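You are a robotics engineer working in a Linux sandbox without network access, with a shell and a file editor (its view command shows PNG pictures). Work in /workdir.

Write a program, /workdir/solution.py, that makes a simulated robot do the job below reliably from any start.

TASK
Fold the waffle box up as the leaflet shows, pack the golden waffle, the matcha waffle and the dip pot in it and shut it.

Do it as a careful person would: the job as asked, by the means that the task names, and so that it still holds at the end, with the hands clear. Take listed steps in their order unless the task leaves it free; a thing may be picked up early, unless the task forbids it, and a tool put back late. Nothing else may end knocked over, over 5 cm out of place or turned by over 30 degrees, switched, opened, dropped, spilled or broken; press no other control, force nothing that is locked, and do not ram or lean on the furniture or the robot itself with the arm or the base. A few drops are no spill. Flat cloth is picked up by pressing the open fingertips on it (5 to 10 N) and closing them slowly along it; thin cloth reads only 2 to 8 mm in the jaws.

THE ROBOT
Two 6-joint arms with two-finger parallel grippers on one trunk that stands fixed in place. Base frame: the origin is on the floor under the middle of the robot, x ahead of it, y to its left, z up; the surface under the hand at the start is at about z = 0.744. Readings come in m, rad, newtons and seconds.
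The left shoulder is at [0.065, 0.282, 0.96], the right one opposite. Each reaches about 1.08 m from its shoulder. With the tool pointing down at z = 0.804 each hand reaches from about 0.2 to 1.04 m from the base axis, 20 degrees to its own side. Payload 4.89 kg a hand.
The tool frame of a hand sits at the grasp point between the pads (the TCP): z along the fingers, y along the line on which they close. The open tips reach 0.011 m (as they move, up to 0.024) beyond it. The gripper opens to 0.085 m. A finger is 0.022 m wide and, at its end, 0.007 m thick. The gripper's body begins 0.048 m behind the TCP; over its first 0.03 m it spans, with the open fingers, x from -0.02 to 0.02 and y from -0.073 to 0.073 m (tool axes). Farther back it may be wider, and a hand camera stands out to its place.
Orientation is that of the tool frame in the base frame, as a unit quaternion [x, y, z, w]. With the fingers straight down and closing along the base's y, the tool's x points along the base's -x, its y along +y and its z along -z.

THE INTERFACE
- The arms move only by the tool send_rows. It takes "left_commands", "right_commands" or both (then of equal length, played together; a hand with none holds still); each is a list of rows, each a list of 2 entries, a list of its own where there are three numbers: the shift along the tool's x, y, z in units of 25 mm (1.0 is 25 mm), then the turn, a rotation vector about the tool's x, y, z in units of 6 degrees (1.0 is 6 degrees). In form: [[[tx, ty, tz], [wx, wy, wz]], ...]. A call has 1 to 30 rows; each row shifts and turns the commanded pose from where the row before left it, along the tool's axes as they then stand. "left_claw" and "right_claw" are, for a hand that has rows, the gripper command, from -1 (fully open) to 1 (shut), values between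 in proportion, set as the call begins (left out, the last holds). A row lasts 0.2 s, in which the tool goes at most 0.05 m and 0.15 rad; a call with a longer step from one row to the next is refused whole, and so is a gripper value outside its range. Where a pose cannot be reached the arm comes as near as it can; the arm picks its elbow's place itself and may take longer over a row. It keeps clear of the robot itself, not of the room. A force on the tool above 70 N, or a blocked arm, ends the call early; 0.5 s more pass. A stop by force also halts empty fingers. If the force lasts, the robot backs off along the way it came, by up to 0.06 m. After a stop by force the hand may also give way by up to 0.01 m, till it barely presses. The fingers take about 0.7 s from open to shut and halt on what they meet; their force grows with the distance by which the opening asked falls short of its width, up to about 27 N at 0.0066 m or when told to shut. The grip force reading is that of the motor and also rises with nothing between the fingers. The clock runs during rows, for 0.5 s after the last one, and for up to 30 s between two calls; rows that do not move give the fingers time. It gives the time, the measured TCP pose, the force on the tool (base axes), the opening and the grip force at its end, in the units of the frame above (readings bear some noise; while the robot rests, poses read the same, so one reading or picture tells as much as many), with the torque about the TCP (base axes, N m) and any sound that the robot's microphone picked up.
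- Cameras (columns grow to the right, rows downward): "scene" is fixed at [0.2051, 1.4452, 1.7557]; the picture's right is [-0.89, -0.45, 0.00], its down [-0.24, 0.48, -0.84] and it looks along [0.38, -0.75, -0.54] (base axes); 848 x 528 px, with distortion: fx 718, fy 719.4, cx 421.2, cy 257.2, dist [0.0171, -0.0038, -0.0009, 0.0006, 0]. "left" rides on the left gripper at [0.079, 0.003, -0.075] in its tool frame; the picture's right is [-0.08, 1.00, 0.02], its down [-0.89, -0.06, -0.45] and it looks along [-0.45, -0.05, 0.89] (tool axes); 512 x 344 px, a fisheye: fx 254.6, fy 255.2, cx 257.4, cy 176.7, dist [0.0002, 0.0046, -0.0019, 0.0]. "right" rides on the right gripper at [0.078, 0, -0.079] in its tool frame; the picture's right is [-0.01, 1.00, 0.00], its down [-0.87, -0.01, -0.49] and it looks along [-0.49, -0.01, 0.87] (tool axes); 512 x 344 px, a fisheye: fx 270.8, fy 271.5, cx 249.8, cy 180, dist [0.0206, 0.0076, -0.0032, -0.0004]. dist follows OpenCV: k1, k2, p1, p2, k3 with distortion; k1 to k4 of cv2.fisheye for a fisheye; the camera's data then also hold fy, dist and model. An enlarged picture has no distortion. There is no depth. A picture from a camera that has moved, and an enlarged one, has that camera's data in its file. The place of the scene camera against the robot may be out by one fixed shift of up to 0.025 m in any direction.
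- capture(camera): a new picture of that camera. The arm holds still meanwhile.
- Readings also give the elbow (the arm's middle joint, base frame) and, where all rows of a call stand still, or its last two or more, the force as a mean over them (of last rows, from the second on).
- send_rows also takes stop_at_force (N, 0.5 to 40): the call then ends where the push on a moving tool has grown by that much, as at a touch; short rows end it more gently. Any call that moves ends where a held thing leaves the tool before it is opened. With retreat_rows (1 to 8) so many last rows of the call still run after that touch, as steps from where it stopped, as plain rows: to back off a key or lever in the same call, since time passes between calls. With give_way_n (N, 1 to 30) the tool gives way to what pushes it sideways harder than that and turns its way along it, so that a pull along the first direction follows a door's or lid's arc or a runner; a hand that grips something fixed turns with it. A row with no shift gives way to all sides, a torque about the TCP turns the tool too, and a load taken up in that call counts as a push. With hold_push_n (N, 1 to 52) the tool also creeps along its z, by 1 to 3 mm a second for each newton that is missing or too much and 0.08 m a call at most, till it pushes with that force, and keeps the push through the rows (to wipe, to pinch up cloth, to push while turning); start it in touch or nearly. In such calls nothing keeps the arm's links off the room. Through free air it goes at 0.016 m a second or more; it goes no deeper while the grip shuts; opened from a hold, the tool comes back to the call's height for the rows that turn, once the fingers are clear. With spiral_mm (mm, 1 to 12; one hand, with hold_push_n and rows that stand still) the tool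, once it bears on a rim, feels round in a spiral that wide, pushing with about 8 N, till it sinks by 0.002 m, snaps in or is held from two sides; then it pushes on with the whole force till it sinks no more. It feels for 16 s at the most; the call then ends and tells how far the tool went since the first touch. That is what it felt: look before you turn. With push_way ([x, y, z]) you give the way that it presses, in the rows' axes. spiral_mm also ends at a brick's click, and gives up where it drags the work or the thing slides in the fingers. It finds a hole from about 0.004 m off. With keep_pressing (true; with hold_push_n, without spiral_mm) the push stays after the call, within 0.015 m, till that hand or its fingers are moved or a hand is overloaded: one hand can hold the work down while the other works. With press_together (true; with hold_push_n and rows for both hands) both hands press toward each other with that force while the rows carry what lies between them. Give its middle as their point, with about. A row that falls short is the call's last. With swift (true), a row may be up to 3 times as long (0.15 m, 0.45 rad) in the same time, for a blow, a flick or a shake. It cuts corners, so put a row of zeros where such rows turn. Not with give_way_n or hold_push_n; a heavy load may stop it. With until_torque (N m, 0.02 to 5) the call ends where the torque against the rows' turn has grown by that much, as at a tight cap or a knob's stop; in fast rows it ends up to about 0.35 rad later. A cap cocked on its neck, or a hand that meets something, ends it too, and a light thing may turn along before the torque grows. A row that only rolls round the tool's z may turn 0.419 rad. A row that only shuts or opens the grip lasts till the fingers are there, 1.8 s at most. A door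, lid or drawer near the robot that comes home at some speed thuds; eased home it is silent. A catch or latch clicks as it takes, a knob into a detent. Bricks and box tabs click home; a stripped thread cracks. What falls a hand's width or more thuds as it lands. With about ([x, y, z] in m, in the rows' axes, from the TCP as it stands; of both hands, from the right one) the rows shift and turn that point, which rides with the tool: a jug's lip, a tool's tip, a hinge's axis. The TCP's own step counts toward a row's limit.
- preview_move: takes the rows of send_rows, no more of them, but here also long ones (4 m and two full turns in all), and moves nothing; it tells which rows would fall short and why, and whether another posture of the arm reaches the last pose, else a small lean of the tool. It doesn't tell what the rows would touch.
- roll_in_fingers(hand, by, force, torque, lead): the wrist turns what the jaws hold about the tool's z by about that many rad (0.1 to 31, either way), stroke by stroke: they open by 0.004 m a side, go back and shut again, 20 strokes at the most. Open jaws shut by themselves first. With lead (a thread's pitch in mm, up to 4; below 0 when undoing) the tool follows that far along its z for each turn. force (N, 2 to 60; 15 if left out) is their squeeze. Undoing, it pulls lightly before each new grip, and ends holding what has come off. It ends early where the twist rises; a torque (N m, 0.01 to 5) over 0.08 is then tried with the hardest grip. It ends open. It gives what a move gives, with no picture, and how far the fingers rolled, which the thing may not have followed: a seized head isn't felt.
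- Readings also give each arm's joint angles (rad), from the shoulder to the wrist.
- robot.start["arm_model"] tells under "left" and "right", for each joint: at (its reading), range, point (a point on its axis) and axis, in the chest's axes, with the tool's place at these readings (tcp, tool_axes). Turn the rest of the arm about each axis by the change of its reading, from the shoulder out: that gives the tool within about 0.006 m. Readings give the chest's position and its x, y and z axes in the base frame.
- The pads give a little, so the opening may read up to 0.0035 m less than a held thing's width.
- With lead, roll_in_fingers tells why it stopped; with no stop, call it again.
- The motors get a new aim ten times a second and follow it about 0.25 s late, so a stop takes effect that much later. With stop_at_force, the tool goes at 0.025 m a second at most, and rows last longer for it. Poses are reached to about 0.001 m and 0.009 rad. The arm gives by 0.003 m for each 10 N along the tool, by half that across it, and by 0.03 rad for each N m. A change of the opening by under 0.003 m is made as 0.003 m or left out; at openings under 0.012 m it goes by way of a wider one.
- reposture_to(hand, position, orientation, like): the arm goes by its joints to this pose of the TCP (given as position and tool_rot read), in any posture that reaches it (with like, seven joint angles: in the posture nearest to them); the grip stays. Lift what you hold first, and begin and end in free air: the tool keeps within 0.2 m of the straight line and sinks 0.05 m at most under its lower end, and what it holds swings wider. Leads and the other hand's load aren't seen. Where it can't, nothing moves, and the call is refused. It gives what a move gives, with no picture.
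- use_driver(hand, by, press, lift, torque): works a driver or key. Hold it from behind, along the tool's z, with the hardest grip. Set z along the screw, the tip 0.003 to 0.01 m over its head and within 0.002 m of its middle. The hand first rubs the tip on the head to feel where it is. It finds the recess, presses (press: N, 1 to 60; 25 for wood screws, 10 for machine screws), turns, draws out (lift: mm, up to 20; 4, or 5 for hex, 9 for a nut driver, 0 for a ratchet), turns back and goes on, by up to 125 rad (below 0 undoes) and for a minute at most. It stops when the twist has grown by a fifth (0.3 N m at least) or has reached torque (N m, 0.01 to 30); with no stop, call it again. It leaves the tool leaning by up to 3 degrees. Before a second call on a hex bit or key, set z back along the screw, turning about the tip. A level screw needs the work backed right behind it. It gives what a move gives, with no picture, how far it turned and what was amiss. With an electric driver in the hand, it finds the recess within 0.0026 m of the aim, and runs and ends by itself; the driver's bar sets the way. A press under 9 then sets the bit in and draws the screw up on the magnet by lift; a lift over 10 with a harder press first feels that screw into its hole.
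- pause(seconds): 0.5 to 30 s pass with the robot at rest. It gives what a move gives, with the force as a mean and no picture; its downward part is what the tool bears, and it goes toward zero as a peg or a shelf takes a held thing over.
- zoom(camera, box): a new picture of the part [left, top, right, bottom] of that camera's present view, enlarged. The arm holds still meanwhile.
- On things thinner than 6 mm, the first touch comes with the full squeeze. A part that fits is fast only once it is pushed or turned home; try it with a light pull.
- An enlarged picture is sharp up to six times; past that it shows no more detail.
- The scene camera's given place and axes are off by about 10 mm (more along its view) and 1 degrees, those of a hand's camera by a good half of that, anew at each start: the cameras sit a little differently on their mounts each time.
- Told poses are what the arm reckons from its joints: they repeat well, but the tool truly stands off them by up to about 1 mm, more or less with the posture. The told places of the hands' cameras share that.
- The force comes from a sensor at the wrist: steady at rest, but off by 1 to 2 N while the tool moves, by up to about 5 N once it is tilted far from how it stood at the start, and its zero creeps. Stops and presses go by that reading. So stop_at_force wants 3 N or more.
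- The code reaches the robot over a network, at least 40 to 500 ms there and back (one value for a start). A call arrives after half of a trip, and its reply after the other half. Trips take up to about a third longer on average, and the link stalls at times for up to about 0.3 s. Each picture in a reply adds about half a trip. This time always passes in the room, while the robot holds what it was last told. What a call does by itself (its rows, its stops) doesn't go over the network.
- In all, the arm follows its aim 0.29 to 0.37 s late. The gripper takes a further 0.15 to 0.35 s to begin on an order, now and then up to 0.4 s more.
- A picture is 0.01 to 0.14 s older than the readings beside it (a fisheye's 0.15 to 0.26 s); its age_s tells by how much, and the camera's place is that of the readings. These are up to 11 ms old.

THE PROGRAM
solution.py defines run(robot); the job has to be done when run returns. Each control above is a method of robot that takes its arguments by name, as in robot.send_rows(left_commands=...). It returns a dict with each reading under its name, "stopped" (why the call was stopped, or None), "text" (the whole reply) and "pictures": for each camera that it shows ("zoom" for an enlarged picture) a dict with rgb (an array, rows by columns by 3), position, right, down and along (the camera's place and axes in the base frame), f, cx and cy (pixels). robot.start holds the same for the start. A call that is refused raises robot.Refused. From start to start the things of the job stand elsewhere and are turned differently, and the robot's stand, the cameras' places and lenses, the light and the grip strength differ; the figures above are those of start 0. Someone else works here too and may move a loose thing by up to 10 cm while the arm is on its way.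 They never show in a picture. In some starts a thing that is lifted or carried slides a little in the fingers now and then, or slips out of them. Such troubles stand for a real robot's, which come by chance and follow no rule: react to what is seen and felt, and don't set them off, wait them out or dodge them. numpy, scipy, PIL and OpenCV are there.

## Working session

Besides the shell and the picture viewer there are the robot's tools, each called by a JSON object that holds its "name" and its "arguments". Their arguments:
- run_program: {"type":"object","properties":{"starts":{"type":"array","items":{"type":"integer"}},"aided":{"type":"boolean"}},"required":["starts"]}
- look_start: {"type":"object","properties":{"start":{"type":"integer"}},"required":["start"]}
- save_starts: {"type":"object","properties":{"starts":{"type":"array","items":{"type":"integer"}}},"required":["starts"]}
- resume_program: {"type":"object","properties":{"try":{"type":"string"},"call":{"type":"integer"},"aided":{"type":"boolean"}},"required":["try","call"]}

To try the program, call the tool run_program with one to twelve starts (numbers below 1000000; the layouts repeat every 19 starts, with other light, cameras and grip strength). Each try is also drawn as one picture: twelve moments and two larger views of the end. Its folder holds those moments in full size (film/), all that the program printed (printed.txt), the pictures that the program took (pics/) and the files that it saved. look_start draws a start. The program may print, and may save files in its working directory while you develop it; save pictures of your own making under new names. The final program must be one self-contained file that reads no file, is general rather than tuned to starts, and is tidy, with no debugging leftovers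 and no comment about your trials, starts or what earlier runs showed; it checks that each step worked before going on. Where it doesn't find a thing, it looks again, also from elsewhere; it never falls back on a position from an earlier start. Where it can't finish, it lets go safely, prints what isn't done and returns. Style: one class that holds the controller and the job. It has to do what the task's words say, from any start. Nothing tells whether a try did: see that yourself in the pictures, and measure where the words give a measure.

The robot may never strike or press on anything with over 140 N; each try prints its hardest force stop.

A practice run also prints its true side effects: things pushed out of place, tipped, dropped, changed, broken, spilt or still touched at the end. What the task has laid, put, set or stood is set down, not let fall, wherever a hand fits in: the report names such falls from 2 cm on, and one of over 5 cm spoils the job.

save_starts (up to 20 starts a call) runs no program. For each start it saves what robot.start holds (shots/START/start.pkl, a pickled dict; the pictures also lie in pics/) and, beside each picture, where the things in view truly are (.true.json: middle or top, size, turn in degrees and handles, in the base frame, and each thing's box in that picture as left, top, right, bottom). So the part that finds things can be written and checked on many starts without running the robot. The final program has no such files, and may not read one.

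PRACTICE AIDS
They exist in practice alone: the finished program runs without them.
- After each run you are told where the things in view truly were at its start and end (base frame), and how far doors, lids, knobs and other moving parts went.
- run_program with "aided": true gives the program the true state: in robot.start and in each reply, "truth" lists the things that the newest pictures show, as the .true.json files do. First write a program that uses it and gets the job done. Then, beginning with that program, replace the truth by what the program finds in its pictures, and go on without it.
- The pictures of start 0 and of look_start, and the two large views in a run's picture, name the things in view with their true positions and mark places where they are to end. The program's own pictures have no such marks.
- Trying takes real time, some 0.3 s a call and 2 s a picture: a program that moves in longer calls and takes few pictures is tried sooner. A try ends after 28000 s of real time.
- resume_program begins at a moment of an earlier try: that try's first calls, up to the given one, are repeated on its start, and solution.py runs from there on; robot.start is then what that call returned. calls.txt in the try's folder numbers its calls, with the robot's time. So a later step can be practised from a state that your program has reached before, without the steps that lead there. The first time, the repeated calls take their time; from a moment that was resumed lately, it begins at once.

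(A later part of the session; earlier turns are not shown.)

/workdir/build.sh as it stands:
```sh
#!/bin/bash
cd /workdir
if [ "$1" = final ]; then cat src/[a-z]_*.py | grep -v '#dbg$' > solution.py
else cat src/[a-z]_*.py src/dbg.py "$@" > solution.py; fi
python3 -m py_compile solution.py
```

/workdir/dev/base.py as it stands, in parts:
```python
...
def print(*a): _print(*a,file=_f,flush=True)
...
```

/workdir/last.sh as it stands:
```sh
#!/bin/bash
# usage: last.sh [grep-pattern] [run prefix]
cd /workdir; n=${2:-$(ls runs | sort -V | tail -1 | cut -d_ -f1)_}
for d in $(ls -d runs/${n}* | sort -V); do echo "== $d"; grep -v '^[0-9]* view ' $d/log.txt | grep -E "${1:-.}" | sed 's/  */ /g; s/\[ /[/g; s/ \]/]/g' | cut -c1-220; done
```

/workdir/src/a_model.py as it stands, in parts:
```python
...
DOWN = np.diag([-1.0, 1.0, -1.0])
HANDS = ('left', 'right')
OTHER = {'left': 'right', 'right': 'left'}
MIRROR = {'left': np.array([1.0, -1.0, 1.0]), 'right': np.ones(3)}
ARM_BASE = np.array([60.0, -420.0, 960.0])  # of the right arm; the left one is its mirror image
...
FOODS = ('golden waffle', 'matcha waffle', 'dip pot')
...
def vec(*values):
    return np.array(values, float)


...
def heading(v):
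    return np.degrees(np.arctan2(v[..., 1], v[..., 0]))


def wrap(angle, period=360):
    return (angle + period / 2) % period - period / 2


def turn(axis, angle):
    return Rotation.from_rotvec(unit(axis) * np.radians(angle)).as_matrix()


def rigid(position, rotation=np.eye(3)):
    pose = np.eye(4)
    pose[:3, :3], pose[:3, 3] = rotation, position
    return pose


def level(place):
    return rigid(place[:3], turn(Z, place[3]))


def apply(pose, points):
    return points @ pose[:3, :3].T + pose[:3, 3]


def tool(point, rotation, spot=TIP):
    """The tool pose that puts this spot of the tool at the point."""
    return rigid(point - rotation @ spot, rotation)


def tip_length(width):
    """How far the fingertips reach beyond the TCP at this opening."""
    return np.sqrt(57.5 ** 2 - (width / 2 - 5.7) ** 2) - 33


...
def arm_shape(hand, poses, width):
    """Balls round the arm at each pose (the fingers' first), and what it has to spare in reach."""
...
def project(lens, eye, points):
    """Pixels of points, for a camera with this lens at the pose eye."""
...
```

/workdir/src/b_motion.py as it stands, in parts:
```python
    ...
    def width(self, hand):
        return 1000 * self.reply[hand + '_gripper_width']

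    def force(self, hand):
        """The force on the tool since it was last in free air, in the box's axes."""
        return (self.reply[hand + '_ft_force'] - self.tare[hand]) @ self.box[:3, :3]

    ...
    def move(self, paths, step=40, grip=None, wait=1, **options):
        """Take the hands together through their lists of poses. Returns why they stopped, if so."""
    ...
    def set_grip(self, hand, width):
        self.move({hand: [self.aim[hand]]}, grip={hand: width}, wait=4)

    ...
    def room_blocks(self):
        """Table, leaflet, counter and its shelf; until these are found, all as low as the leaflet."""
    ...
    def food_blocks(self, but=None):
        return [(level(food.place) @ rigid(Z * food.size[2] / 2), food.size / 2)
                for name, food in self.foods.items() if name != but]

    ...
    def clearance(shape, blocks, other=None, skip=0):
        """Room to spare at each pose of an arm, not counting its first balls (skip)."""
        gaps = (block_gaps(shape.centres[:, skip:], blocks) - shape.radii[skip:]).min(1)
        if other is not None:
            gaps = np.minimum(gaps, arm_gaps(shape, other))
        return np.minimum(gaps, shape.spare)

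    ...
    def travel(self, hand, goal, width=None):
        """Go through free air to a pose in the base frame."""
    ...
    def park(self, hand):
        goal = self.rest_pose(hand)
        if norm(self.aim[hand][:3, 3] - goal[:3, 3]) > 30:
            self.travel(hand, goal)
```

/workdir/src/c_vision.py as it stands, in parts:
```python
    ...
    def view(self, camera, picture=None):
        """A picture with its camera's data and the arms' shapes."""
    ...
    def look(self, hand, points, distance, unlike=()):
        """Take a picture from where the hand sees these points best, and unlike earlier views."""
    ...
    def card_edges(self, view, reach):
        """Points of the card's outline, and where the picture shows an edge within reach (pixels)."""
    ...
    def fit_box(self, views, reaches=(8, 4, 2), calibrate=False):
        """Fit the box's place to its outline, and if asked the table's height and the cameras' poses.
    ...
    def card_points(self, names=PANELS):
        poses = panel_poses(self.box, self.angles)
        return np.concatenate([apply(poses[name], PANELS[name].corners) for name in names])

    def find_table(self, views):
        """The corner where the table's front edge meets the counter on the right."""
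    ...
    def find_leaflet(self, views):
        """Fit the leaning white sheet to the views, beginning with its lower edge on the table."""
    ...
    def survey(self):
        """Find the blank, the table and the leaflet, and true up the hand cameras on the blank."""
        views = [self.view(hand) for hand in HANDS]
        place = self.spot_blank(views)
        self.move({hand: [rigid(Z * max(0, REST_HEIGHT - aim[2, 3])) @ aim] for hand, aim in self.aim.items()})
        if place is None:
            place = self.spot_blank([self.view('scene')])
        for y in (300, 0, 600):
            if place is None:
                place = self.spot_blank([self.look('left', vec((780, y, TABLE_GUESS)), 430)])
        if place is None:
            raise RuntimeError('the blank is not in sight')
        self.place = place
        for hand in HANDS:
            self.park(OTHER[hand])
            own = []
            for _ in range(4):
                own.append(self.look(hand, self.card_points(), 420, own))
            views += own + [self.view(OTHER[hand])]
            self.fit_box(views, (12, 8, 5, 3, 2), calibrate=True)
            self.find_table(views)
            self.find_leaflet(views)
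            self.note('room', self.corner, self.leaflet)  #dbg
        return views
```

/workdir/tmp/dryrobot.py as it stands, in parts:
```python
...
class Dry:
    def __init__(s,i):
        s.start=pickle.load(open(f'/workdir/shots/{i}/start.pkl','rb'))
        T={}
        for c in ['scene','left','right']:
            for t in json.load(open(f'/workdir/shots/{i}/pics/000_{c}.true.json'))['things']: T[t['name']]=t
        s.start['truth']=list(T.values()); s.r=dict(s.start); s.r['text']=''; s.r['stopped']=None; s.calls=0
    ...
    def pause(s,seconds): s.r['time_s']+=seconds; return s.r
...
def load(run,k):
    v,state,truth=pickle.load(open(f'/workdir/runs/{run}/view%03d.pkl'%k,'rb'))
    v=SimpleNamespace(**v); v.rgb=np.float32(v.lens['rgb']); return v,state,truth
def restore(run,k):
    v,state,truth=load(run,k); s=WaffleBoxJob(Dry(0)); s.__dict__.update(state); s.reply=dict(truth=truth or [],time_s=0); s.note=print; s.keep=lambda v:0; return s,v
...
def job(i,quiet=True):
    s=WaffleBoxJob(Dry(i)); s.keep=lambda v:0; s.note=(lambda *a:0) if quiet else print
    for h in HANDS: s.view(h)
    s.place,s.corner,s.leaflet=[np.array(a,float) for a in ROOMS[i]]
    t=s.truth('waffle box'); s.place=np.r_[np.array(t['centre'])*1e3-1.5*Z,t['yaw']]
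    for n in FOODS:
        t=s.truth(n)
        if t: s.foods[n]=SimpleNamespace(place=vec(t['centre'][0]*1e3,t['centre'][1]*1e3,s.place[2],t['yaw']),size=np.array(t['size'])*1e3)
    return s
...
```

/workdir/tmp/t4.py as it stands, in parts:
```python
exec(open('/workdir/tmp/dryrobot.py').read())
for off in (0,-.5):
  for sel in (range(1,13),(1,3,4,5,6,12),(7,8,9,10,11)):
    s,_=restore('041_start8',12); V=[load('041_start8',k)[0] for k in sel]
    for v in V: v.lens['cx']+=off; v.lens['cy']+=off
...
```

View /workdir/tmp/m0.png

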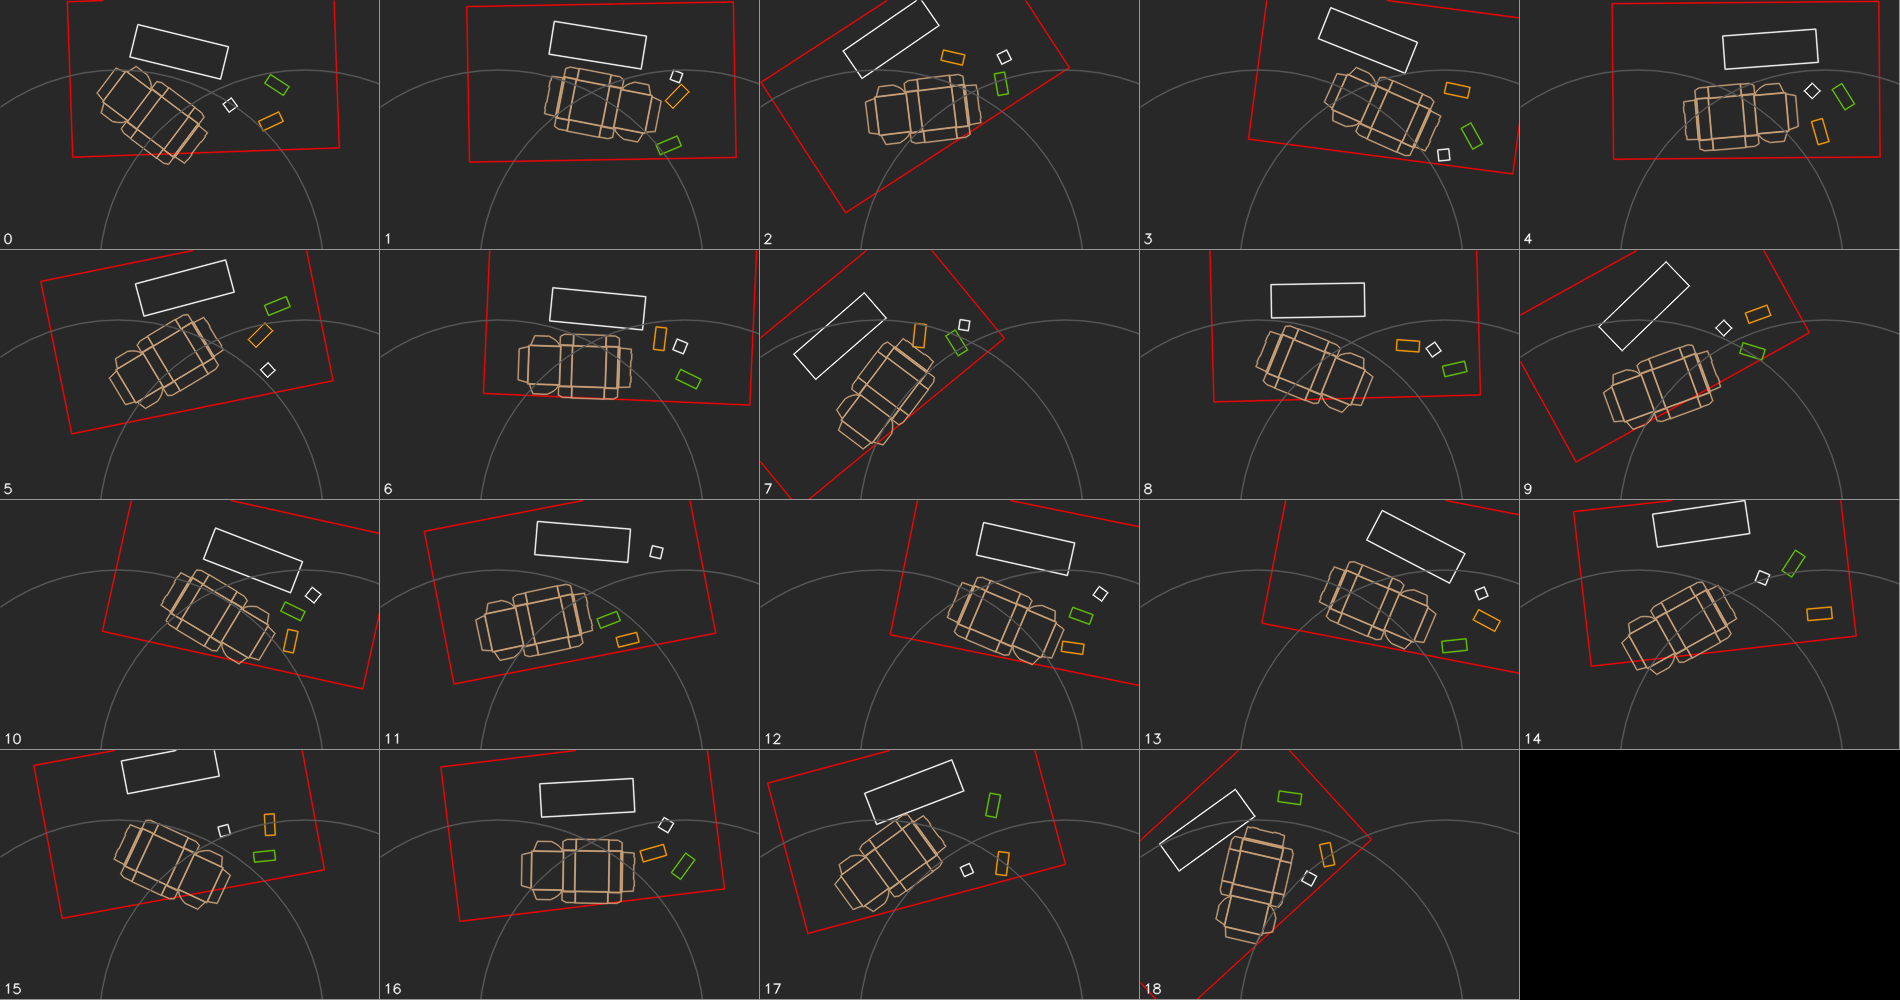

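{"name": "save_starts", "arguments": {"starts": [37,56,75,30,49,36,55,21,40,24,43,33,26,45,31,32,1000,50001,777777,123456]}}

```text
shots/37: start.pkl, pics/000_scene.true.json, pics/000_right.true.json, pics/000_left.true.json
shots/56: start.pkl, pics/000_scene.true.json, pics/000_right.true.json, pics/000_left.true.json
shots/75: start.pkl, pics/000_scene.true.json, pics/000_right.true.json, pics/000_left.true.json
shots/30: start.pkl, pics/000_scene.true.json, pics/000_right.true.json, pics/000_left.true.json
shots/49: start.pkl, pics/000_scene.true.json, pics/000_right.true.json, pics/000_left.true.json
shots/36: start.pkl, pics/000_scene.true.json, pics/000_right.true.json, pics/000_left.true.json
shots/55: start.pkl, pics/000_scene.true.json, pics/000_right.true.json, pics/000_left.true.json
shots/21: start.pkl, pics/000_scene.true.json, pics/000_right.true.json, pics/000_left.true.json
shots/40: start.pkl, pics/000_scene.true.json, pics/000_right.true.json, pics/000_left.true.json
shots/24: start.pkl, pics/000_scene.true.json, pics/000_right.true.json, pics/000_left.true.json
shots/43: start.pkl, pics/000_scene.true.json, pics/000_right.true.json, pics/000_left.true.json
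shots/33: start.pkl, pics/000_scene.true.json, pics/000_right.true.json, pics/000_left.true.json
shots/26: start.pkl, pics/000_scene.true.json, pics/000_right.true.json, pics/000_left.true.json
shots/45: start.pkl, pics/000_scene.true.json, pics/000_right.true.json, pics/000_left.true.json
shots/31: start.pkl, pics/000_scene.true.json, pics/000_right.true.json, pics/000_left.true.json
shots/32: start.pkl, pics/000_scene.true.json, pics/000_right.true.json, pics/000_left.true.json
shots/1000: start.pkl, pics/000_scene.true.json, pics/000_right.true.json, pics/000_left.true.json
shots/50001: start.pkl, pics/000_scene.true.json, pics/000_right.true.json, pics/000_left.true.json
shots/777777: start.pkl, pics/000_scene.true.json, pics/000_right.true.json, pics/000_left.true.json
shots/123456: start.pkl, pics/000_scene.true.json, pics/000_right.true.json, pics/000_left.true.json
```

```bash
cd /workdir && sed -i 's/for a in ROOMS\[i\]\]/for a in ROOMS[i%19]]/' tmp/dryrobot.py && cat > tmp/t1.py <<'EOF'
exec(open('/workdir/tmp/dryrobot.py').read())
for i in sorted(map(int,os.listdir('/workdir/shots')),key=lambda i:(i%19,i)):
    s=job(i); t=s.truth('waffle box'); o=f"{i%19}/{i} box {s.place.round().astype(int)} {np.array(t['size'])[:2]*1e3}"
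    for n,f in s.foods.items():
        h=min(HANDS,key=lambda h:norm((f.place[:3]-ARM_BASE*MIRROR[h])[:2])); v=(f.place[:3]-ARM_BASE*MIRROR[h])[:2]
        o+=f" | {n[0]} {f.place[0]:.0f},{f.place[1]:.0f} {h[0]}{norm(v):.0f} a{wrap(f.place[3]-heading(v),180):.0f} w{f.size[1]:.0f}"
    print(o.replace('  ',' '))
EOF
python3 tmp/t1.py
```

```text
0/0 box [749 220 744 -37] [183. 153.] | g 756,-267 r713 a-77 w47 | m 920,-294 r869 a49 w47 | d 829,-84 r839 a-78 w46
1/1 box [839 11 740 169] [183. 153.] | g 869,-385 r810 a-46 w48 | m 648,-347 r593 a-74 w48 | d 958,-382 r899 a68 w44
2/2 box [812 155 748  7] [183. 153.] | g 1043,84 l1039 a-84 w47 | m 925,-134 r911 a-8 w47 | d 1045,-147 r1022 a-79 w48
2/21 box [812 155 748  7] [183. 153.] | g 1043,84 l1039 a-84 w47 | m 925,-134 r911 a-8 w47 | d 1045,-147 r1022 a-79 w48
2/40 box [812 155 748  7] [183. 153.] | g 1043,84 l1039 a-84 w47 | m 925,-134 r911 a-8 w47 | d 1045,-147 r1022 a-79 w48
3/3 box [ 778 -195 748 -24] [183. 153.] | g 896,-475 r838 a82 w50 | m 690,-541 r642 a40 w50 | d 605,-415 r545 a5 w50
4/4 box [ 775  21 742 -175] [183. 153.] | g 710,-399 r650 a14 w51 | m 867,-503 r811 a38 w51 | d 893,-363 r835 a41 w49
5/5 box [829 152 734 31] [183. 153.] | g 919,-220 r882 a-58 w49 | m 1050,-296 r998 a-75 w49 | d 762,-253 r722 a29 w46
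5/24 box [829 152 734 31] [183. 153.] | g 919,-219 r882 a-58 w49 | m 1050,-296 r998 a-75 w49 | d 763,-253 r723 a29 w46
5/43 box [829 152 734 31] [183. 153.] | g 919,-219 r882 a-58 w49 | m 1050,-296 r998 a-75 w49 | d 763,-253 r723 a29 w46
6/6 box [777 12 732 -2] [183. 153.] | g 903,-308 r850 a-15 w48 | m 721,-436 r661 a65 w48 | d 868,-399 r808 a67 w51
7/7 box [702 353 732 53] [183. 153.] | g 917,234 l877 a6 w50 | m 884,67 l896 a55 w50 | d 964,33 l983 a14 w44
7/26 box [702 353 732 53] [183. 153.] | g 917,234 l877 a6 w50 | m 884,67 l896 a55 w50 | d 964,33 l983 a14 w44
7/45 box [702 353 732 53] [183. 153.] | g 917,234 l877 a6 w50 | m 884,67 l896 a55 w50 | d 964,33 l983 a14 w44
8/8 box [786 224 744 158] [183. 153.] | g 871,-254 r828 a74 w48 | m 767,-464 r708 a-73 w48 | d 854,-369 r796 a31 w48
9/9 box [703 255 740 20] [183. 153.] | g 1013,-119 r999 a-88 w49 | m 846,-94 r851 a50 w49 | d 951,35 l971 a67 w50
10/10 box [805 22 732 149] [183. 153.] | g 667,-356 r610 a-18 w46 | m 801,-366 r743 a60 w46 | d 874,-457 r815 a-35 w50
11/11 box [760 197 734 12] [183. 153.] | g 673,-162 r665 a81 w45 | m 763,-77 r782 a85 w45 | d 1067,-292 r1015 a-20 w49
11/30 box [760 197 734 12] [183. 153.] | g 673,-162 r665 a81 w45 | m 763,-77 r782 a85 w45 | d 1067,-292 r1015 a-20 w49
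11/49 box [760 197 734 12] [183. 153.] | g 673,-162 r665 a81 w45 | m 763,-77 r782 a85 w45 | d 1067,-292 r1015 a-20 w49
12/12 box [779 -97 738 157] [183. 153.] | g 637,-455 r578 a85 w46 | m 781,-493 r725 a76 w46 | d 880,-580 r835 a66 w47
12/31 box [779 -97 738 157] [183. 153.] | g 637,-455 r578 a85 w46 | m 781,-493 r725 a76 w46 | d 880,-580 r835 a66 w47
12/1000 box [779 -97 738 157] [183. 153.] | g 637,-455 r578 a85 w46 | m 781,-493 r725 a76 w46 | d 880,-580 r835 a66 w47
12/50001 box [779 -97 738 157] [183. 153.] | g 637,-455 r578 a85 w46 | m 781,-493 r725 a76 w46 | d 880,-580 r835 a66 w47
12/777777 box [779 -97 738 157] [183. 153.] | g 637,-455 r578 a85 w46 | m 781,-493 r725 a76 w46 | d 880,-580 r835 a66 w47
13/13 box [849 -61 748 157] [183. 153.] | g 760,-608 r725 a77 w52 | m 646,-463 r588 a-80 w52 | d 882,-585 r838 a33 w44
13/32 box [849 -61 748 157] [183. 153.] | g 760,-608 r725 a77 w52 | m 646,-463 r588 a-80 w52 | d 882,-585 r838 a33 w44
13/123456 box [849 -61 748 157] [183. 153.] | g 760,-608 r725 a77 w52 | m 646,-463 r588 a-80 w52 | d 882,-585 r838 a33 w44
14/14 box [752 183 742 29] [183. 153.] | g 790,-396 r730 a-87 w52 | m 1016,-279 r966 a-41 w52 | d 952,-139 r935 a51 w50
14/33 box [752 183 742 29] [183. 153.] | g 790,-396 r730 a-87 w52 | m 1016,-279 r966 a-41 w52 | d 952,-139 r935 a51 w50
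15/15 box [809 232 734 155] [183. 153.] | g 966,-262 r920 a-7 w44 | m 824,-238 r785 a83 w44 | d 939,-57 r951 a83 w46
16/16 box [756 -2 746 -1] [183. 153.] | g 838,-278 r791 a-84 w51 | m 779,-412 r719 a-37 w51 | d 964,-335 r908 a54 w50
17/17 box [827 318 738 36] [183. 153.] | g 791,-139 r783 a-28 w48 | m 1053,-97 r1044 a-29 w48 | d 762,21 l807 a-36 w45
17/36 box [827 318 738 36] [183. 153.] | g 791,-139 r783 a-28 w48 | m 1053,-97 r1044 a-29 w48 | d 762,21 l807 a-36 w45
17/55 box [827 318 738 36] [183. 153.] | g 791,-139 r783 a-28 w48 | m 1053,-97 r1044 a-29 w48 | d 762,21 l807 a-36 w45
18/18 box [754 427 742 77] [183. 153.] | g 831,110 l831 a34 w48 | m 1087,278 l1037 a90 w48 | d 724,191 l702 a81 w50
18/37 box [754 427 742 77] [183. 153.] | g 831,110 l831 a34 w48 | m 1087,278 l1037 a90 w48 | d 724,191 l702 a81 w50
18/56 box [754 427 742 77] [183. 153.] | g 831,110 l831 a34 w48 | m 1087,278 l1037 a90 w48 | d 724,191 l702 a81 w50
18/75 box [754 427 742 77] [183. 153.] | g 831,110 l831 a34 w48 | m 1087,278 l1037 a90 w48 | d 724,192 l702 a81 w50
```

```bash
cd /workdir && cat > tmp/t2.py <<'EOF'
exec(open('/workdir/tmp/dryrobot.py').read())
run='041_start8'
n=len([f for f in os.listdir('/workdir/runs/'+run) if f.startswith('view')])
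s,_=restore(run,n); views=[load(run,k)[0] for k in range(1,n+1)]
s.reply['truth']=job(8).reply['truth']
print(n,[v.camera for v in views])
s.fit_box(views,(5,3,2),True)
edges=[s.card_edges(v,2) for v in views]
for v,e in zip(views,edges):
    r=((project(v.lens,v.eye,apply(s.box,e[0]))-e[1])*e[2]).sum(1)
    if len(r): print(v.camera,len(r),'mean %.2f sd %.2f'%(r.mean(),r.std()),v.eye[:3,3],v.eye[:3,2]*100, v.lens['age_s'])
np.set_printoptions(precision=2)
for mode in ('none','bias','bias+view','f'):
  for sel in (range(n),range(2,n)):
    def misses(x):
        place=x[:4]; parts=[]
        for k in sel:
            v,e=views[k],edges[k]; c=HANDS.index(v.camera); t=x[4+6*c:10+6*c]
            eye=v.told@rigid(t[:3],Rotation.from_rotvec(t[3:]/500).as_matrix())
            if 'view' in mode: q=x[18+6*k:24+6*k]; eye=eye@rigid(q[:3],Rotation.from_rotvec(q[3:]/500).as_matrix())
            lens=dict(v.lens)
            if mode=='f': lens['f']+=x[16+c]; lens['fy']+=x[16+c]
            parts.append(((project(lens,eye,apply(level(place),e[0]))-e[1])*e[2]).sum(1)+(x[16+c] if 'bias' in mode else 0))
        return np.concatenate(parts+[x[4:16]/8,x[16:18]/3,x[18:]*2])
    x=least_squares(misses,np.r_[s.place,np.zeros(14+6*n*('view' in mode))],loss='cauchy',f_scale=.5,max_nfev=30)
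    print(mode,len(sel),x.x[:4],x.x[4:10],x.x[10:16],x.x[16:18],'%.1f'%x.cost)
EOF
python3 tmp/t2.py
```

```text
12 ['left', 'right', 'left', 'left', 'left', 'left', 'right', 'right', 'right', 'right', 'right', 'left']
fit_box share 0.84 n 2884 rms 0.27 [783.5 224.  745.2 158.2] true-est [-2.3 -0.9 -0.7] yaw -0.2 t0
left 256 mean -0.07 sd 0.44 [ 530.8  188.3 1158.7] [ 44.3   5.8 -89.4] 0.219
right 101 mean -0.20 sd 0.28 [ 297.  -639.7 1217.5] [ 39.5  -2.7 -91.8] 0.213
left 312 mean -0.03 sd 0.29 [ 659.7  227.2 1168.1] [ 40.  -13.2 -90.7] 0.226
left 253 mean -0.07 sd 0.47 [ 768.6  171.7 1169.8] [-15.8  10.1 -98.2] 0.24
left 268 mean 0.02 sd 0.39 [ 703.7   78.6 1170. ] [ 12.3   4.5 -99.1] 0.224
left 290 mean -0.12 sd 0.22 [ 643.3  379.6 1171.5] [ 26.  -25.6 -93.1] 0.23
right 172 mean -0.23 sd 0.32 [ 311.6 -189.9 1237.4] [ 31.   24.6 -91.8] 0.201
right 276 mean -0.15 sd 0.59 [ 712.4   71.3 1166.1] [ 26.5  12.9 -95.5] 0.207
right 290 mean -0.03 sd 0.47 [ 645.8  166.1 1164. ] [ 12.1   8.7 -98.9] 0.197
right 286 mean -0.28 sd 0.44 [ 884.3  -45.8 1163.2] [-33.7  30.  -89.2] 0.21
right 289 mean -0.02 sd 0.32 [ 555.5   41.  1165.9] [ 35.7  12.1 -92.6] 0.215
left 119 mean -0.13 sd 0.22 [ 334.4  604.  1237.8] [ 32.7  30.4 -89.5] 0.227
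none 12 [783.55 224.01 745.17 158.23] [-2.28 -4.01 -4.41 -4.84 -3.81 -4.36] [ 3.72  3.66  2.88  5.3  -3.59  1.16] [0. 0.] 124.1
none 10 [783.58 224.01 745.4  158.23] [-1.97 -3.79 -4.48 -4.5  -4.11 -4.37] [ 4.15  3.68  2.69  5.35 -4.01  1.33] [0. 0.] 106.9
bias 12 [783.7  223.96 744.72 158.2 ] [-2.92 -4.46 -4.98 -5.4  -3.12 -4.13] [ 3.54  4.36  1.91  5.85 -3.49  1.58] [0.21 0.36] 106.7
bias 10 [783.69 223.95 744.95 158.23] [-2.6  -4.29 -4.9  -5.09 -3.41 -4.3 ] [ 3.84  4.19  1.55  5.72 -3.71  1.3 ] [0.17 0.38] 93.8
bias+view 12 [785.15 225.59 742.69 158.12] [-1.85 -2.42 -3.   -4.4  -2.78 -3.39] [ 3.65  4.95  5.05  6.65 -2.69  2.05] [0.27 0.32] 62.1
bias+view 10 [785.2  225.5  743.09 158.11] [-1.46 -2.66 -3.54 -4.6  -3.13 -3.23] [ 3.7   4.97  4.89  7.6  -2.89  2.14] [0.29 0.3 ] 55.2
f 12 [783.57 224.01 745.33 158.23] [-3.09 -4.58 -1.5  -5.49 -2.99 -4.37] [ 3.86  3.71  3.23  5.36 -3.71  1.19] [-1.71 -0.25] 121.4
f 10 [783.59 224.01 745.46 158.23] [-2.6  -4.37 -2.46 -5.15 -3.47 -4.38] [ 4.18  3.68  2.87  5.36 -4.03  1.33] [-1.18 -0.12] 105.8
```

```bash
cd /workdir && python3 - <<'EOF'
import re
p='src/c_vision.py'; t=open(p).read()
t=t.replace("""            for _ in range(4):
                own.append(self.look(hand, self.card_points(), 420, own))
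""","""            for distance in (420, 420, 420, 250, 250, 250):
                own.append(self.look(hand, self.card_points(), distance, own))
""")
open(p,'w').write(t)
EOF
cat > dev/x2.py <<'EOF'
def true_foods(s,r=None):
    for n in FOODS:
        t=s.truth(n,r)
        if t: s.foods[n]=SimpleNamespace(place=vec(t['centre'][0]*1e3,t['centre'][1]*1e3,s.place[2],t['yaw']),size=np.array(t['size'])*1e3)
def trial(s):
    s.survey(); true_foods(s,s.robot.start)
    s.note('trim',[(s.trim[h][:3,3],500*Rotation.from_matrix(s.trim[h][:3,:3]).as_rotvec()) for h in HANDS])
    rho=lambda h,p:norm((p[:3]-ARM_BASE*MIRROR[h])[:2])
    P=apply(level(s.corner),vec((0,50,0),(500,50,0),(0,550,0),(500,550,0),(250,300,0)))
    h=min(HANDS,key=lambda h:rho(h,P[-1])); s.park(OTHER[h]); s.look(h,P,420)
    for n,f in s.foods.items():
        h=min(HANDS,key=lambda h:rho(h,f.place)); s.park(OTHER[h]); own=[]
        P=apply(level(f.place),vec((1,1,0),(1,-1,0),(-1,-1,0),(-1,1,0),(0,0,0))*65)
        for k in range(2): own.append(s.look(h,P,230,own))
        if rho(h,f.place)>900 or s.robot.start.get('dry'): continue
        W=f.size[1]; L=level(f.place)
        C=[L@tool(Z*7,turn(Z,a)@DOWN,Z*tip_length(W)) for a in (range(0,360,30) if 'pot' in n else (0,180))]
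        g=s.clearance(arm_shape(h,C,W+12),s.room_blocks()[1:]+s.food_blocks(n)); G=C[np.argmax(g)]
        s.note(n,f.size,'gap',g.max())
        if g.max()<0: continue
        s.travel(h,rigid(Z*60)@G,W+14); s.move({h:[G]},step=15)
        o=''
        for d in ((3,2,1,0,-1) if n==FOODS[0] else (2,0,-1,-2) if n==FOODS[1] else (2,1,0,-1)):
            s.set_grip(h,W+7); s.set_grip(h,W+d); o+=' | %g: %.2f %.1f'%(d,s.width(h)-W,s.reply[h+'_grasp_force']); s.pause(1); o+=' %.2f %.1f'%(s.width(h)-W,s.reply[h+'_grasp_force'])
        s.note(o)
        s.move({h:[rigid(Z*18)@G]},step=15,wait=5); s.view(h); t=s.truth(n); s.note('lifted',t and (t['foot_top_z'],t['tilt']),s.force(h),'%.2f %.1f'%(s.width(h)-W,s.reply[h+'_grasp_force']))
        s.move({h:[G]},step=15); s.set_grip(h,W+12); s.move({h:[rigid(Z*60)@G]})
EOF
./build.sh dev/x2.py && cat > tmp/t3.py <<'EOF'
exec(open('/workdir/tmp/dryrobot.py').read())
for i in map(int,sys.argv[1:]):
    s=job(i); s.note=lambda *a:print(i,*a); pl=s.place.copy()
    def survey():
        for h in HANDS:
            s.park(OTHER[h]); own=[]
            for d in (420,420,420,250,250,250): own.append(s.look(h,s.card_points(),d,own))
    s.survey=survey
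    try: trial(s)
    except RuntimeError as e: print(i,e)
EOF
python3 tmp/t3.py 1 7 13 18 2 | grep -v -E 'trim|\||lifted'
```

```text
1 golden waffle [103.  48.  20.] gap 33.601538809050005
1 matcha waffle [103.  48.  20.] gap 76.65782940546376
1 dip pot [44. 44. 25.] gap 19.552605098495746
7 golden waffle [105.  50.  19.] gap 42.159878954778605
7 matcha waffle [105.  50.  19.] gap 22.486315534161577
13 golden waffle [110.  52.  20.] gap 0.22547229601536856
13 matcha waffle [110.  52.  20.] gap 102.67306515762687
13 dip pot [44. 44. 25.] gap 34.54590356765493
18 golden waffle [102.  48.  19.] gap 69.75326277041746
18 dip pot [50. 50. 23.] gap 77.533580085037
```

```bash
cd /workdir && sed -i 's/if g.max()<0: continue/if g.max()<15: continue/' dev/x2.py && ./build.sh dev/x2.py
```

```text
(no output)
```

{"name": "run_program", "arguments": {"starts": [20,26,37,21], "aided": true}}

```text
start 20: the program ran to its end; ended at 27 s after 11 calls; force stops 0; side effects: none; picture: runs/043_start20/film.png
truly, at the start (base frame, m): waffle box middle [0.839, 0.011, 0.742], turned 169.0 degrees; golden waffle middle [0.869, -0.385, 0.75], turned -44.0 degrees; waffle box inside top [0.839, 0.009, 0.744], turned 169.0 degrees; matcha waffle middle [0.648, -0.347, 0.75], turned 113.0 degrees; dip pot middle [0.958, -0.382, 0.753], turned 70.0 degrees; waffle box right side middle [0.723, 0.034, 0.742], turned to -0.0 degrees (shut 90.0, open 0.0); waffle box right back ear middle [0.704, -0.067, 0.742], turned to 0.0 degrees (shut 90.0, open 0.0); waffle box right front ear middle [0.743, 0.134, 0.742], turned to -0.0 degrees (shut 90.0, open 0.0); waffle box lid flap middle [0.782, -0.278, 0.742], turned to 0.0 degrees (shut 90.0, open 0.0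); waffle box right lid wing middle [0.695, -0.169, 0.742], turned to 0.0 degrees (shut 90.0, open 0.0); waffle box back wall middle [0.819, -0.09, 0.742], turned to -0.0 degrees (shut 90.0, open 0.0); waffle box lid middle [0.8, -0.186, 0.742], turned to 0.0 degrees (shut 90.0, open 0.0); waffle box front wall middle [0.859, 0.112, 0.742], turned to -0.0 degrees (shut 90.0, open 0.0); waffle box wall top middle [0.865, 0.142, 0.742], turned to -0.0 degrees (shut 90.0, open 0.0)
truly, at the end (base frame, m): waffle box middle [0.839, 0.011, 0.742], turned 169.0 degrees; golden waffle middle [0.869, -0.385, 0.75], turned -44.0 degrees; waffle box inside top [0.839, 0.009, 0.744], turned 169.0 degrees; matcha waffle middle [0.648, -0.347, 0.75], turned 113.0 degrees; dip pot middle [0.958, -0.382, 0.753], turned 70.0 degrees; waffle box right side middle [0.723, 0.034, 0.742], turned to -0.0 degrees (shut 90.0, open 0.0); waffle box right back ear middle [0.704, -0.067, 0.742], turned to 0.0 degrees (shut 90.0, open 0.0); waffle box back wall middle [0.819, -0.09, 0.742], turned to -0.0 degrees (shut 90.0, open 0.0); waffle box right front ear middle [0.743, 0.134, 0.742], turned to -0.0 degrees (shut 90.0, open 0.0); waffle box front wall middle [0.859, 0.112, 0.742], turned to -0.0 degrees (shut 90.0, open 0.0); waffle box wall top middle [0.865, 0.142, 0.742], turned to -0.0 degrees (shut 90.0, open 0.0); waffle box right lid wing middle [0.695, -0.169, 0.742], turned to 0.0 degrees (shut 90.0, open 0.0); waffle box lid middle [0.8, -0.186, 0.742], turned to 0.0 degrees (shut 90.0, open 0.0); waffle box left side middle [0.955, -0.012, 0.742], turned to -0.0 degrees (shut 90.0, open 0.0); waffle box inner wall middle [0.87, 0.171, 0.742], turned to -0.0 degrees (shut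 90.0, open 0.0); waffle box left back ear middle [0.935, -0.112, 0.742], turned to 0.0 degrees (shut 90.0, open 0.0)
truly, parts that move: waffle box right side turns from 90 (shut) to 0 (open) degrees: -0 at the start, -0 to -0 on the way, -0 at the end; waffle box right back ear turns from 90 (shut) to 0 (open) degrees: 0 at the start, 0 to 0 on the way, 0 at the end; waffle box right front ear turns from 90 (shut) to 0 (open) degrees: -0 at the start, -0 to -0 on the way, -0 at the end; waffle box lid flap turns from 90 (shut) to 0 (open) degrees: 0 at the start, 0 to 0 on the way, 0 at the end; waffle box right lid wing turns from 90 (shut) to 0 (open) degrees: 0 at the start, 0 to 0 on the way, 0 at the end; waffle box back wall turns from 90 (shut) to 0 (open) degrees: -0 at the start, -0 to -0 on the way, -0 at the end; waffle box lid turns from 90 (shut) to 0 (open) degrees: 0 at the start, 0 to 0 on the way, 0 at the end; waffle box front wall turns from 90 (shut) to 0 (open) degrees: -0 at the start, -0 to -0 on the way, -0 at the end

start 26: the program ran to its end; ended at 30 s after 12 calls; force stops 0; side effects: none; picture: runs/043_start26/film.png
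truly, at the start (base frame, m): waffle box middle [0.702, 0.353, 0.734], turned 53.0 degrees; golden waffle middle [0.917, 0.234, 0.742], turned 174.0 degrees; waffle box inside top [0.7, 0.354, 0.736], turned 53.0 degrees; matcha waffle middle [0.884, 0.067, 0.742], turned 32.0 degrees; dip pot middle [0.964, 0.033, 0.744], turned -9.0 degrees; waffle box lid middle [0.542, 0.475, 0.734], turned to 0.0 degrees (shut 90.0, open 0.0); waffle box right lid wing middle [0.604, 0.562, 0.734], turned to 0.0 degrees (shut 90.0, open 0.0); waffle box back wall middle [0.62, 0.416, 0.734], turned to -0.0 degrees (shut 90.0, open 0.0); waffle box lid flap middle [0.468, 0.532, 0.734], turned to 0.0 degrees (shut 90.0, open 0.0); waffle box right back ear middle [0.692, 0.509, 0.734], turned to 0.0 degrees (shut 90.0, open 0.0); waffle box left lid wing middle [0.474, 0.392, 0.734], turned to 0.0 degrees (shut 90.0, open 0.0); waffle box left back ear middle [0.549, 0.321, 0.734], turned to 0.0 degrees (shut 90.0, open 0.0); waffle box right side middle [0.773, 0.447, 0.734], turned to -0.0 degrees (shut 90.0, open 0.0); waffle box left side middle [0.63, 0.259, 0.734], turned to 0.0 degrees (shut 90.0, open 0.0); waffle box front wall middle [0.784, 0.29, 0.734], turned to -0.0 degrees (shut 90.0, open 0.0); waffle box right front ear middle [0.855, 0.384, 0.734], turned to -0.0 degrees (shut 90.0, open 0.0)
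truly, at the end (base frame, m): waffle box middle [0.702, 0.353, 0.734], turned 53.0 degrees; golden waffle middle [0.917, 0.234, 0.742], turned 174.0 degrees; waffle box inside top [0.7, 0.354, 0.736], turned 53.0 degrees; matcha waffle middle [0.884, 0.067, 0.742], turned 32.0 degrees; dip pot middle [0.964, 0.033, 0.744], turned -9.0 degrees; waffle box leaflet middle [0.928, 0.604, 0.865], turned -49.0 degrees; waffle box right side middle [0.773, 0.447, 0.734], turned to -0.0 degrees (shut 90.0, open 0.0); waffle box right front ear middle [0.855, 0.384, 0.734], turned to -0.0 degrees (shut 90.0, open 0.0); waffle box right back ear middle [0.692, 0.509, 0.734], turned to 0.0 degrees (shut 90.0, open 0.0); waffle box front wall middle [0.784, 0.29, 0.734], turned to -0.0 degrees (shut 90.0, open 0.0); waffle box back wall middle [0.62, 0.416, 0.734], turned to -0.0 degrees (shut 90.0, open 0.0); waffle box wall top middle [0.808, 0.272, 0.734], turned to -0.0 degrees (shut 90.0, open 0.0); waffle box inner wall middle [0.831, 0.254, 0.734], turned to -0.0 degrees (shut 90.0, open 0.0); waffle box right lid wing middle [0.604, 0.562, 0.734], turned to 0.0 degrees (shut 90.0, open 0.0); waffle box lid middle [0.542, 0.475, 0.734], turned to 0.0 degrees (shut 90.0, open 0.0)
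truly, parts that move: waffle box lid turns from 90 (shut) to 0 (open) degrees: 0 at the start, 0 to 0 on the way, 0 at the end; waffle box right lid wing turns from 90 (shut) to 0 (open) degrees: 0 at the start, 0 to 0 on the way, 0 at the end; waffle box back wall turns from 90 (shut) to 0 (open) degrees: -0 at the start, -0 to -0 on the way, -0 at the end; waffle box lid flap turns from 90 (shut) to 0 (open) degrees: 0 at the start, 0 to 0 on the way, 0 at the end; waffle box right back ear turns from 90 (shut) to 0 (open) degrees: 0 at the start, 0 to 0 on the way, 0 at the end; waffle box left lid wing turns from 90 (shut) to 0 (open) degrees: 0 at the start, 0 to 0 on the way, 0 at the end; waffle box left back ear turns from 90 (shut) to 0 (open) degrees: 0 at the start, 0 to 0 on the way, 0 at the end; waffle box right side turns from 90 (shut) to 0 (open) degrees: -0 at the start, -0 to -0 on the way, -0 at the end

start 37: the program ran to its end; ended at 38 s after 13 calls; force stops 0; side effects: none; picture: runs/043_start37/film.png
truly, at the start (base frame, m): waffle box middle [0.754, 0.427, 0.743], turned 77.0 degrees; golden waffle middle [0.831, 0.11, 0.751], turned -168.0 degrees; waffle box inside top [0.752, 0.427, 0.745], turned 77.0 degrees; matcha waffle middle [1.087, 0.278, 0.751], turned 82.0 degrees; dip pot middle [0.724, 0.191, 0.753], turned 62.0 degrees; waffle box lid middle [0.557, 0.471, 0.743], turned to 0.0 degrees (shut 90.0, open 0.0); waffle box back wall middle [0.653, 0.45, 0.743], turned to -0.0 degrees (shut 90.0, open 0.0); waffle box left lid wing middle [0.531, 0.367, 0.743], turned to 0.0 degrees (shut 90.0, open 0.0); waffle box lid flap middle [0.466, 0.492, 0.743], turned to 0.0 degrees (shut 90.0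, open 0.0); waffle box right lid wing middle [0.578, 0.577, 0.743], turned to 0.0 degrees (shut 90.0, open 0.0); waffle box left back ear middle [0.628, 0.334, 0.743], turned to 0.0 degrees (shut 90.0, open 0.0); waffle box right back ear middle [0.68, 0.565, 0.743], turned to 0.0 degrees (shut 90.0, open 0.0); waffle box left side middle [0.728, 0.312, 0.743], turned to -0.0 degrees (shut 90.0, open 0.0); waffle box right side middle [0.78, 0.542, 0.743], turned to -0.0 degrees (shut 90.0, open 0.0); waffle box front wall middle [0.854, 0.404, 0.743], turned to -0.0 degrees (shut 90.0, open 0.0); waffle box left front ear middle [0.828, 0.289, 0.743], turned to -0.0 degrees (shut 90.0, open 0.0)
truly, at the end (base frame, m): waffle box middle [0.754, 0.427, 0.743], turned 77.0 degrees; golden waffle middle [0.831, 0.11, 0.751], turned -168.0 degrees; waffle box inside top [0.752, 0.427, 0.745], turned 77.0 degrees; matcha waffle middle [1.087, 0.278, 0.751], turned 82.0 degrees; dip pot middle [0.724, 0.191, 0.753], turned 62.0 degrees; waffle box right lid wing middle [0.578, 0.577, 0.743], turned to 0.0 degrees (shut 90.0, open 0.0); waffle box right back ear middle [0.68, 0.565, 0.743], turned to 0.0 degrees (shut 90.0, open 0.0); waffle box lid middle [0.557, 0.471, 0.743], turned to 0.0 degrees (shut 90.0, open 0.0); waffle box lid flap middle [0.466, 0.492, 0.743], turned to 0.0 degrees (shut 90.0, open 0.0); waffle box back wall middle [0.653, 0.45, 0.743], turned to -0.0 degrees (shut 90.0, open 0.0); waffle box right side middle [0.78, 0.542, 0.743], turned to -0.0 degrees (shut 90.0, open 0.0); waffle box left lid wing middle [0.531, 0.367, 0.743], turned to 0.0 degrees (shut 90.0, open 0.0); waffle box left back ear middle [0.628, 0.334, 0.743], turned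 to 0.0 degrees (shut 90.0, open 0.0)
truly, parts that move: waffle box lid turns from 90 (shut) to 0 (open) degrees: 0 at the start, 0 to 0 on the way, 0 at the end; waffle box back wall turns from 90 (shut) to 0 (open) degrees: -0 at the start, -0 to -0 on the way, -0 at the end; waffle box left lid wing turns from 90 (shut) to 0 (open) degrees: 0 at the start, 0 to 0 on the way, 0 at the end; waffle box lid flap turns from 90 (shut) to 0 (open) degrees: 0 at the start, 0 to 0 on the way, 0 at the end; waffle box right lid wing turns from 90 (shut) to 0 (open) degrees: 0 at the start, 0 to 0 on the way, 0 at the end; waffle box left back ear turns from 90 (shut) to 0 (open) degrees: 0 at the start, 0 to 0 on the way, 0 at the end; waffle box right back ear turns from 90 (shut) to 0 (open) degrees: 0 at the start, 0 to 0 on the way, 0 at the end; waffle box left side turns from 90 (shut) to 0 (open) degrees: -0 at the start, -0 to -0 on the way, -0 at the end

start 21: the program ran to its end; ended at 36 s after 13 calls; force stops 0; side effects: none; picture: runs/043_start21/film.png
truly, at the start (base frame, m): waffle box middle [0.812, 0.155, 0.75], turned 7.0 degrees; golden waffle middle [1.043, 0.084, 0.758], turned -103.0 degrees; waffle box inside top [0.812, 0.157, 0.751], turned 7.0 degrees; matcha waffle middle [0.925, -0.134, 0.758], turned -170.0 degrees; dip pot middle [1.045, -0.147, 0.76], turned 116.0 degrees; waffle box left lid wing middle [0.681, 0.346, 0.75], turned to 0.0 degrees (shut 90.0, open 0.0); waffle box left back ear middle [0.683, 0.243, 0.75], turned to 0.0 degrees (shut 90.0, open 0.0); waffle box lid middle [0.788, 0.355, 0.75], turned to 0.0 degrees (shut 90.0, open 0.0); waffle box back wall middle [0.8, 0.258, 0.75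], turned to -0.0 degrees (shut 90.0, open 0.0); waffle box lid flap middle [0.777, 0.448, 0.75], turned to 0.0 degrees (shut 90.0, open 0.0); waffle box left side middle [0.695, 0.141, 0.75], turned to -0.0 degrees (shut 90.0, open 0.0); waffle box left front ear middle [0.707, 0.039, 0.75], turned to -0.0 degrees (shut 90.0, open 0.0); waffle box right lid wing middle [0.894, 0.371, 0.75], turned to 0.0 degrees (shut 90.0, open 0.0); waffle box right back ear middle [0.917, 0.271, 0.75], turned to 0.0 degrees (shut 90.0, open 0.0); waffle box inner wall middle [0.831, -0.006, 0.75], turned to -0.0 degrees (shut 90.0, open 0.0)
truly, at the end (base frame, m): waffle box middle [0.812, 0.155, 0.75], turned 7.0 degrees; golden waffle middle [1.043, 0.084, 0.758], turned -103.0 degrees; waffle box inside top [0.812, 0.157, 0.751], turned 7.0 degrees; matcha waffle middle [0.925, -0.134, 0.758], turned -170.0 degrees; dip pot middle [1.045, -0.147, 0.76], turned 116.0 degrees; waffle box front wall middle [0.824, 0.053, 0.75], turned to -0.0 degrees (shut 90.0, open 0.0); waffle box left front ear middle [0.707, 0.039, 0.75], turned to -0.0 degrees (shut 90.0, open 0.0); waffle box wall top middle [0.828, 0.023, 0.75], turned to -0.0 degrees (shut 90.0, open 0.0); waffle box left side middle [0.695, 0.141, 0.75], turned to -0.0 degrees (shut 90.0, open 0.0); waffle box inner wall middle [0.831, -0.006, 0.75], turned to -0.0 degrees (shut 90.0, open 0.0); waffle box right front ear middle [0.941, 0.067, 0.75], turned to -0.0 degrees (shut 90.0, open 0.0); waffle box back wall middle [0.8, 0.258, 0.75], turned to -0.0 degrees (shut 90.0, open 0.0); waffle box left back ear middle [0.683, 0.243, 0.75], turned to 0.0 degrees (shut 90.0, open 0.0); waffle box right side middle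 [0.929, 0.169, 0.75], turned to -0.0 degrees (shut 90.0, open 0.0); waffle box right back ear middle [0.917, 0.271, 0.75], turned to 0.0 degrees (shut 90.0, open 0.0); waffle box lid middle [0.788, 0.355, 0.75], turned to 0.0 degrees (shut 90.0, open 0.0)
truly, parts that move: waffle box left lid wing turns from 90 (shut) to 0 (open) degrees: 0 at the start, 0 to 0 on the way, 0 at the end; waffle box left back ear turns from 90 (shut) to 0 (open) degrees: 0 at the start, 0 to 0 on the way, 0 at the end; waffle box lid turns from 90 (shut) to 0 (open) degrees: 0 at the start, 0 to 0 on the way, 0 at the end; waffle box back wall turns from 90 (shut) to 0 (open) degrees: -0 at the start, -0 to -0 on the way, -0 at the end; waffle box lid flap turns from 90 (shut) to 0 (open) degrees: 0 at the start, 0 to 0 on the way, 0 at the end; waffle box left side turns from 90 (shut) to 0 (open) degrees: -0 at the start, -0 to -0 on the way, -0 at the end; waffle box left front ear turns from 90 (shut) to 0 (open) degrees: -0 at the start, -0 to -0 on the way, -0 at the end; waffle box right lid wing turns from 90 (shut) to 0 (open) degrees: 0 at the start, 0 to 0 on the way, 0 at the end
```

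```bash
cd /workdir; ./last.sh 'Error|lack|spot|>>' ; cat runs/043_start20/log.txt | tail -12 | cut -c1-200
```

```text
== runs/043_start20
0 spot_blank (np.float32(0.5868516), array([834., 2., 744., 168.]))
 raise RuntimeError(f'the {hand} hand has nowhere to look from')
RuntimeError: the left hand has nowhere to look from
== runs/043_start21
0 spot_blank (np.float32(0.5877813), array([806., 150., 744., 6.]))
 raise RuntimeError(f'the {hand} hand has nowhere to look from')
RuntimeError: the left hand has nowhere to look from
== runs/043_start26
0 spot_blank (np.float32(0.56537265), array([698., 354., 744., 54.]))
 raise RuntimeError(f'the {hand} hand has nowhere to look from')
RuntimeError: the left hand has nowhere to look from
== runs/043_start37
0 spot_blank (np.float32(0.66013676), array([758., 430., 744., 78.]))
 raise RuntimeError(f'the {hand} hand has nowhere to look from')
RuntimeError: the left hand has nowhere to look from
    try: trial(s)
         ~~~~~^^^
  File "solution.py", line 711, in trial
    s.survey(); true_foods(s,s.robot.start)
    ~~~~~~~~^^
  File "solution.py", line 665, in survey
    own.append(self.look(hand, self.card_points(), distance, own))
               ~~~~~~~~~^^^^^^^^^^^^^^^^^^^^^^^^^^^^^^^^^^^^^^^^^
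  File "solution.py", line 485, in look
    raise RuntimeError(f'the {hand} hand has nowhere to look from')
RuntimeError: the left hand has nowhere to look from
```

```bash
cd /workdir && python3 - <<'EOF'
p='src/c_vision.py'; t=open(p).read()
a=t.index("        for hand in HANDS:\n            self.park(OTHER[hand])\n            own = []")
t=t[:a]+'''        for distance, hand in ((420, 'left'), (420, 'right'), (250, 'right'), (250, 'left')):
            self.park(OTHER[hand])
            own = []
            for _ in range(3):
                own.append(self.look(hand, self.card_points(), distance, own))
            views += own
            self.fit_box(views, (12, 8, 5, 3, 2), calibrate=True)
            if distance > 400:
                views.append(self.view(OTHER[hand]))
                self.find_table(views)
                self.find_leaflet(views)
                self.note('room', self.corner, self.leaflet)  #dbg
        return views

'''
open(p,'w').write(t)
EOF
./build.sh dev/x2.py
```

```text
(no output)
```

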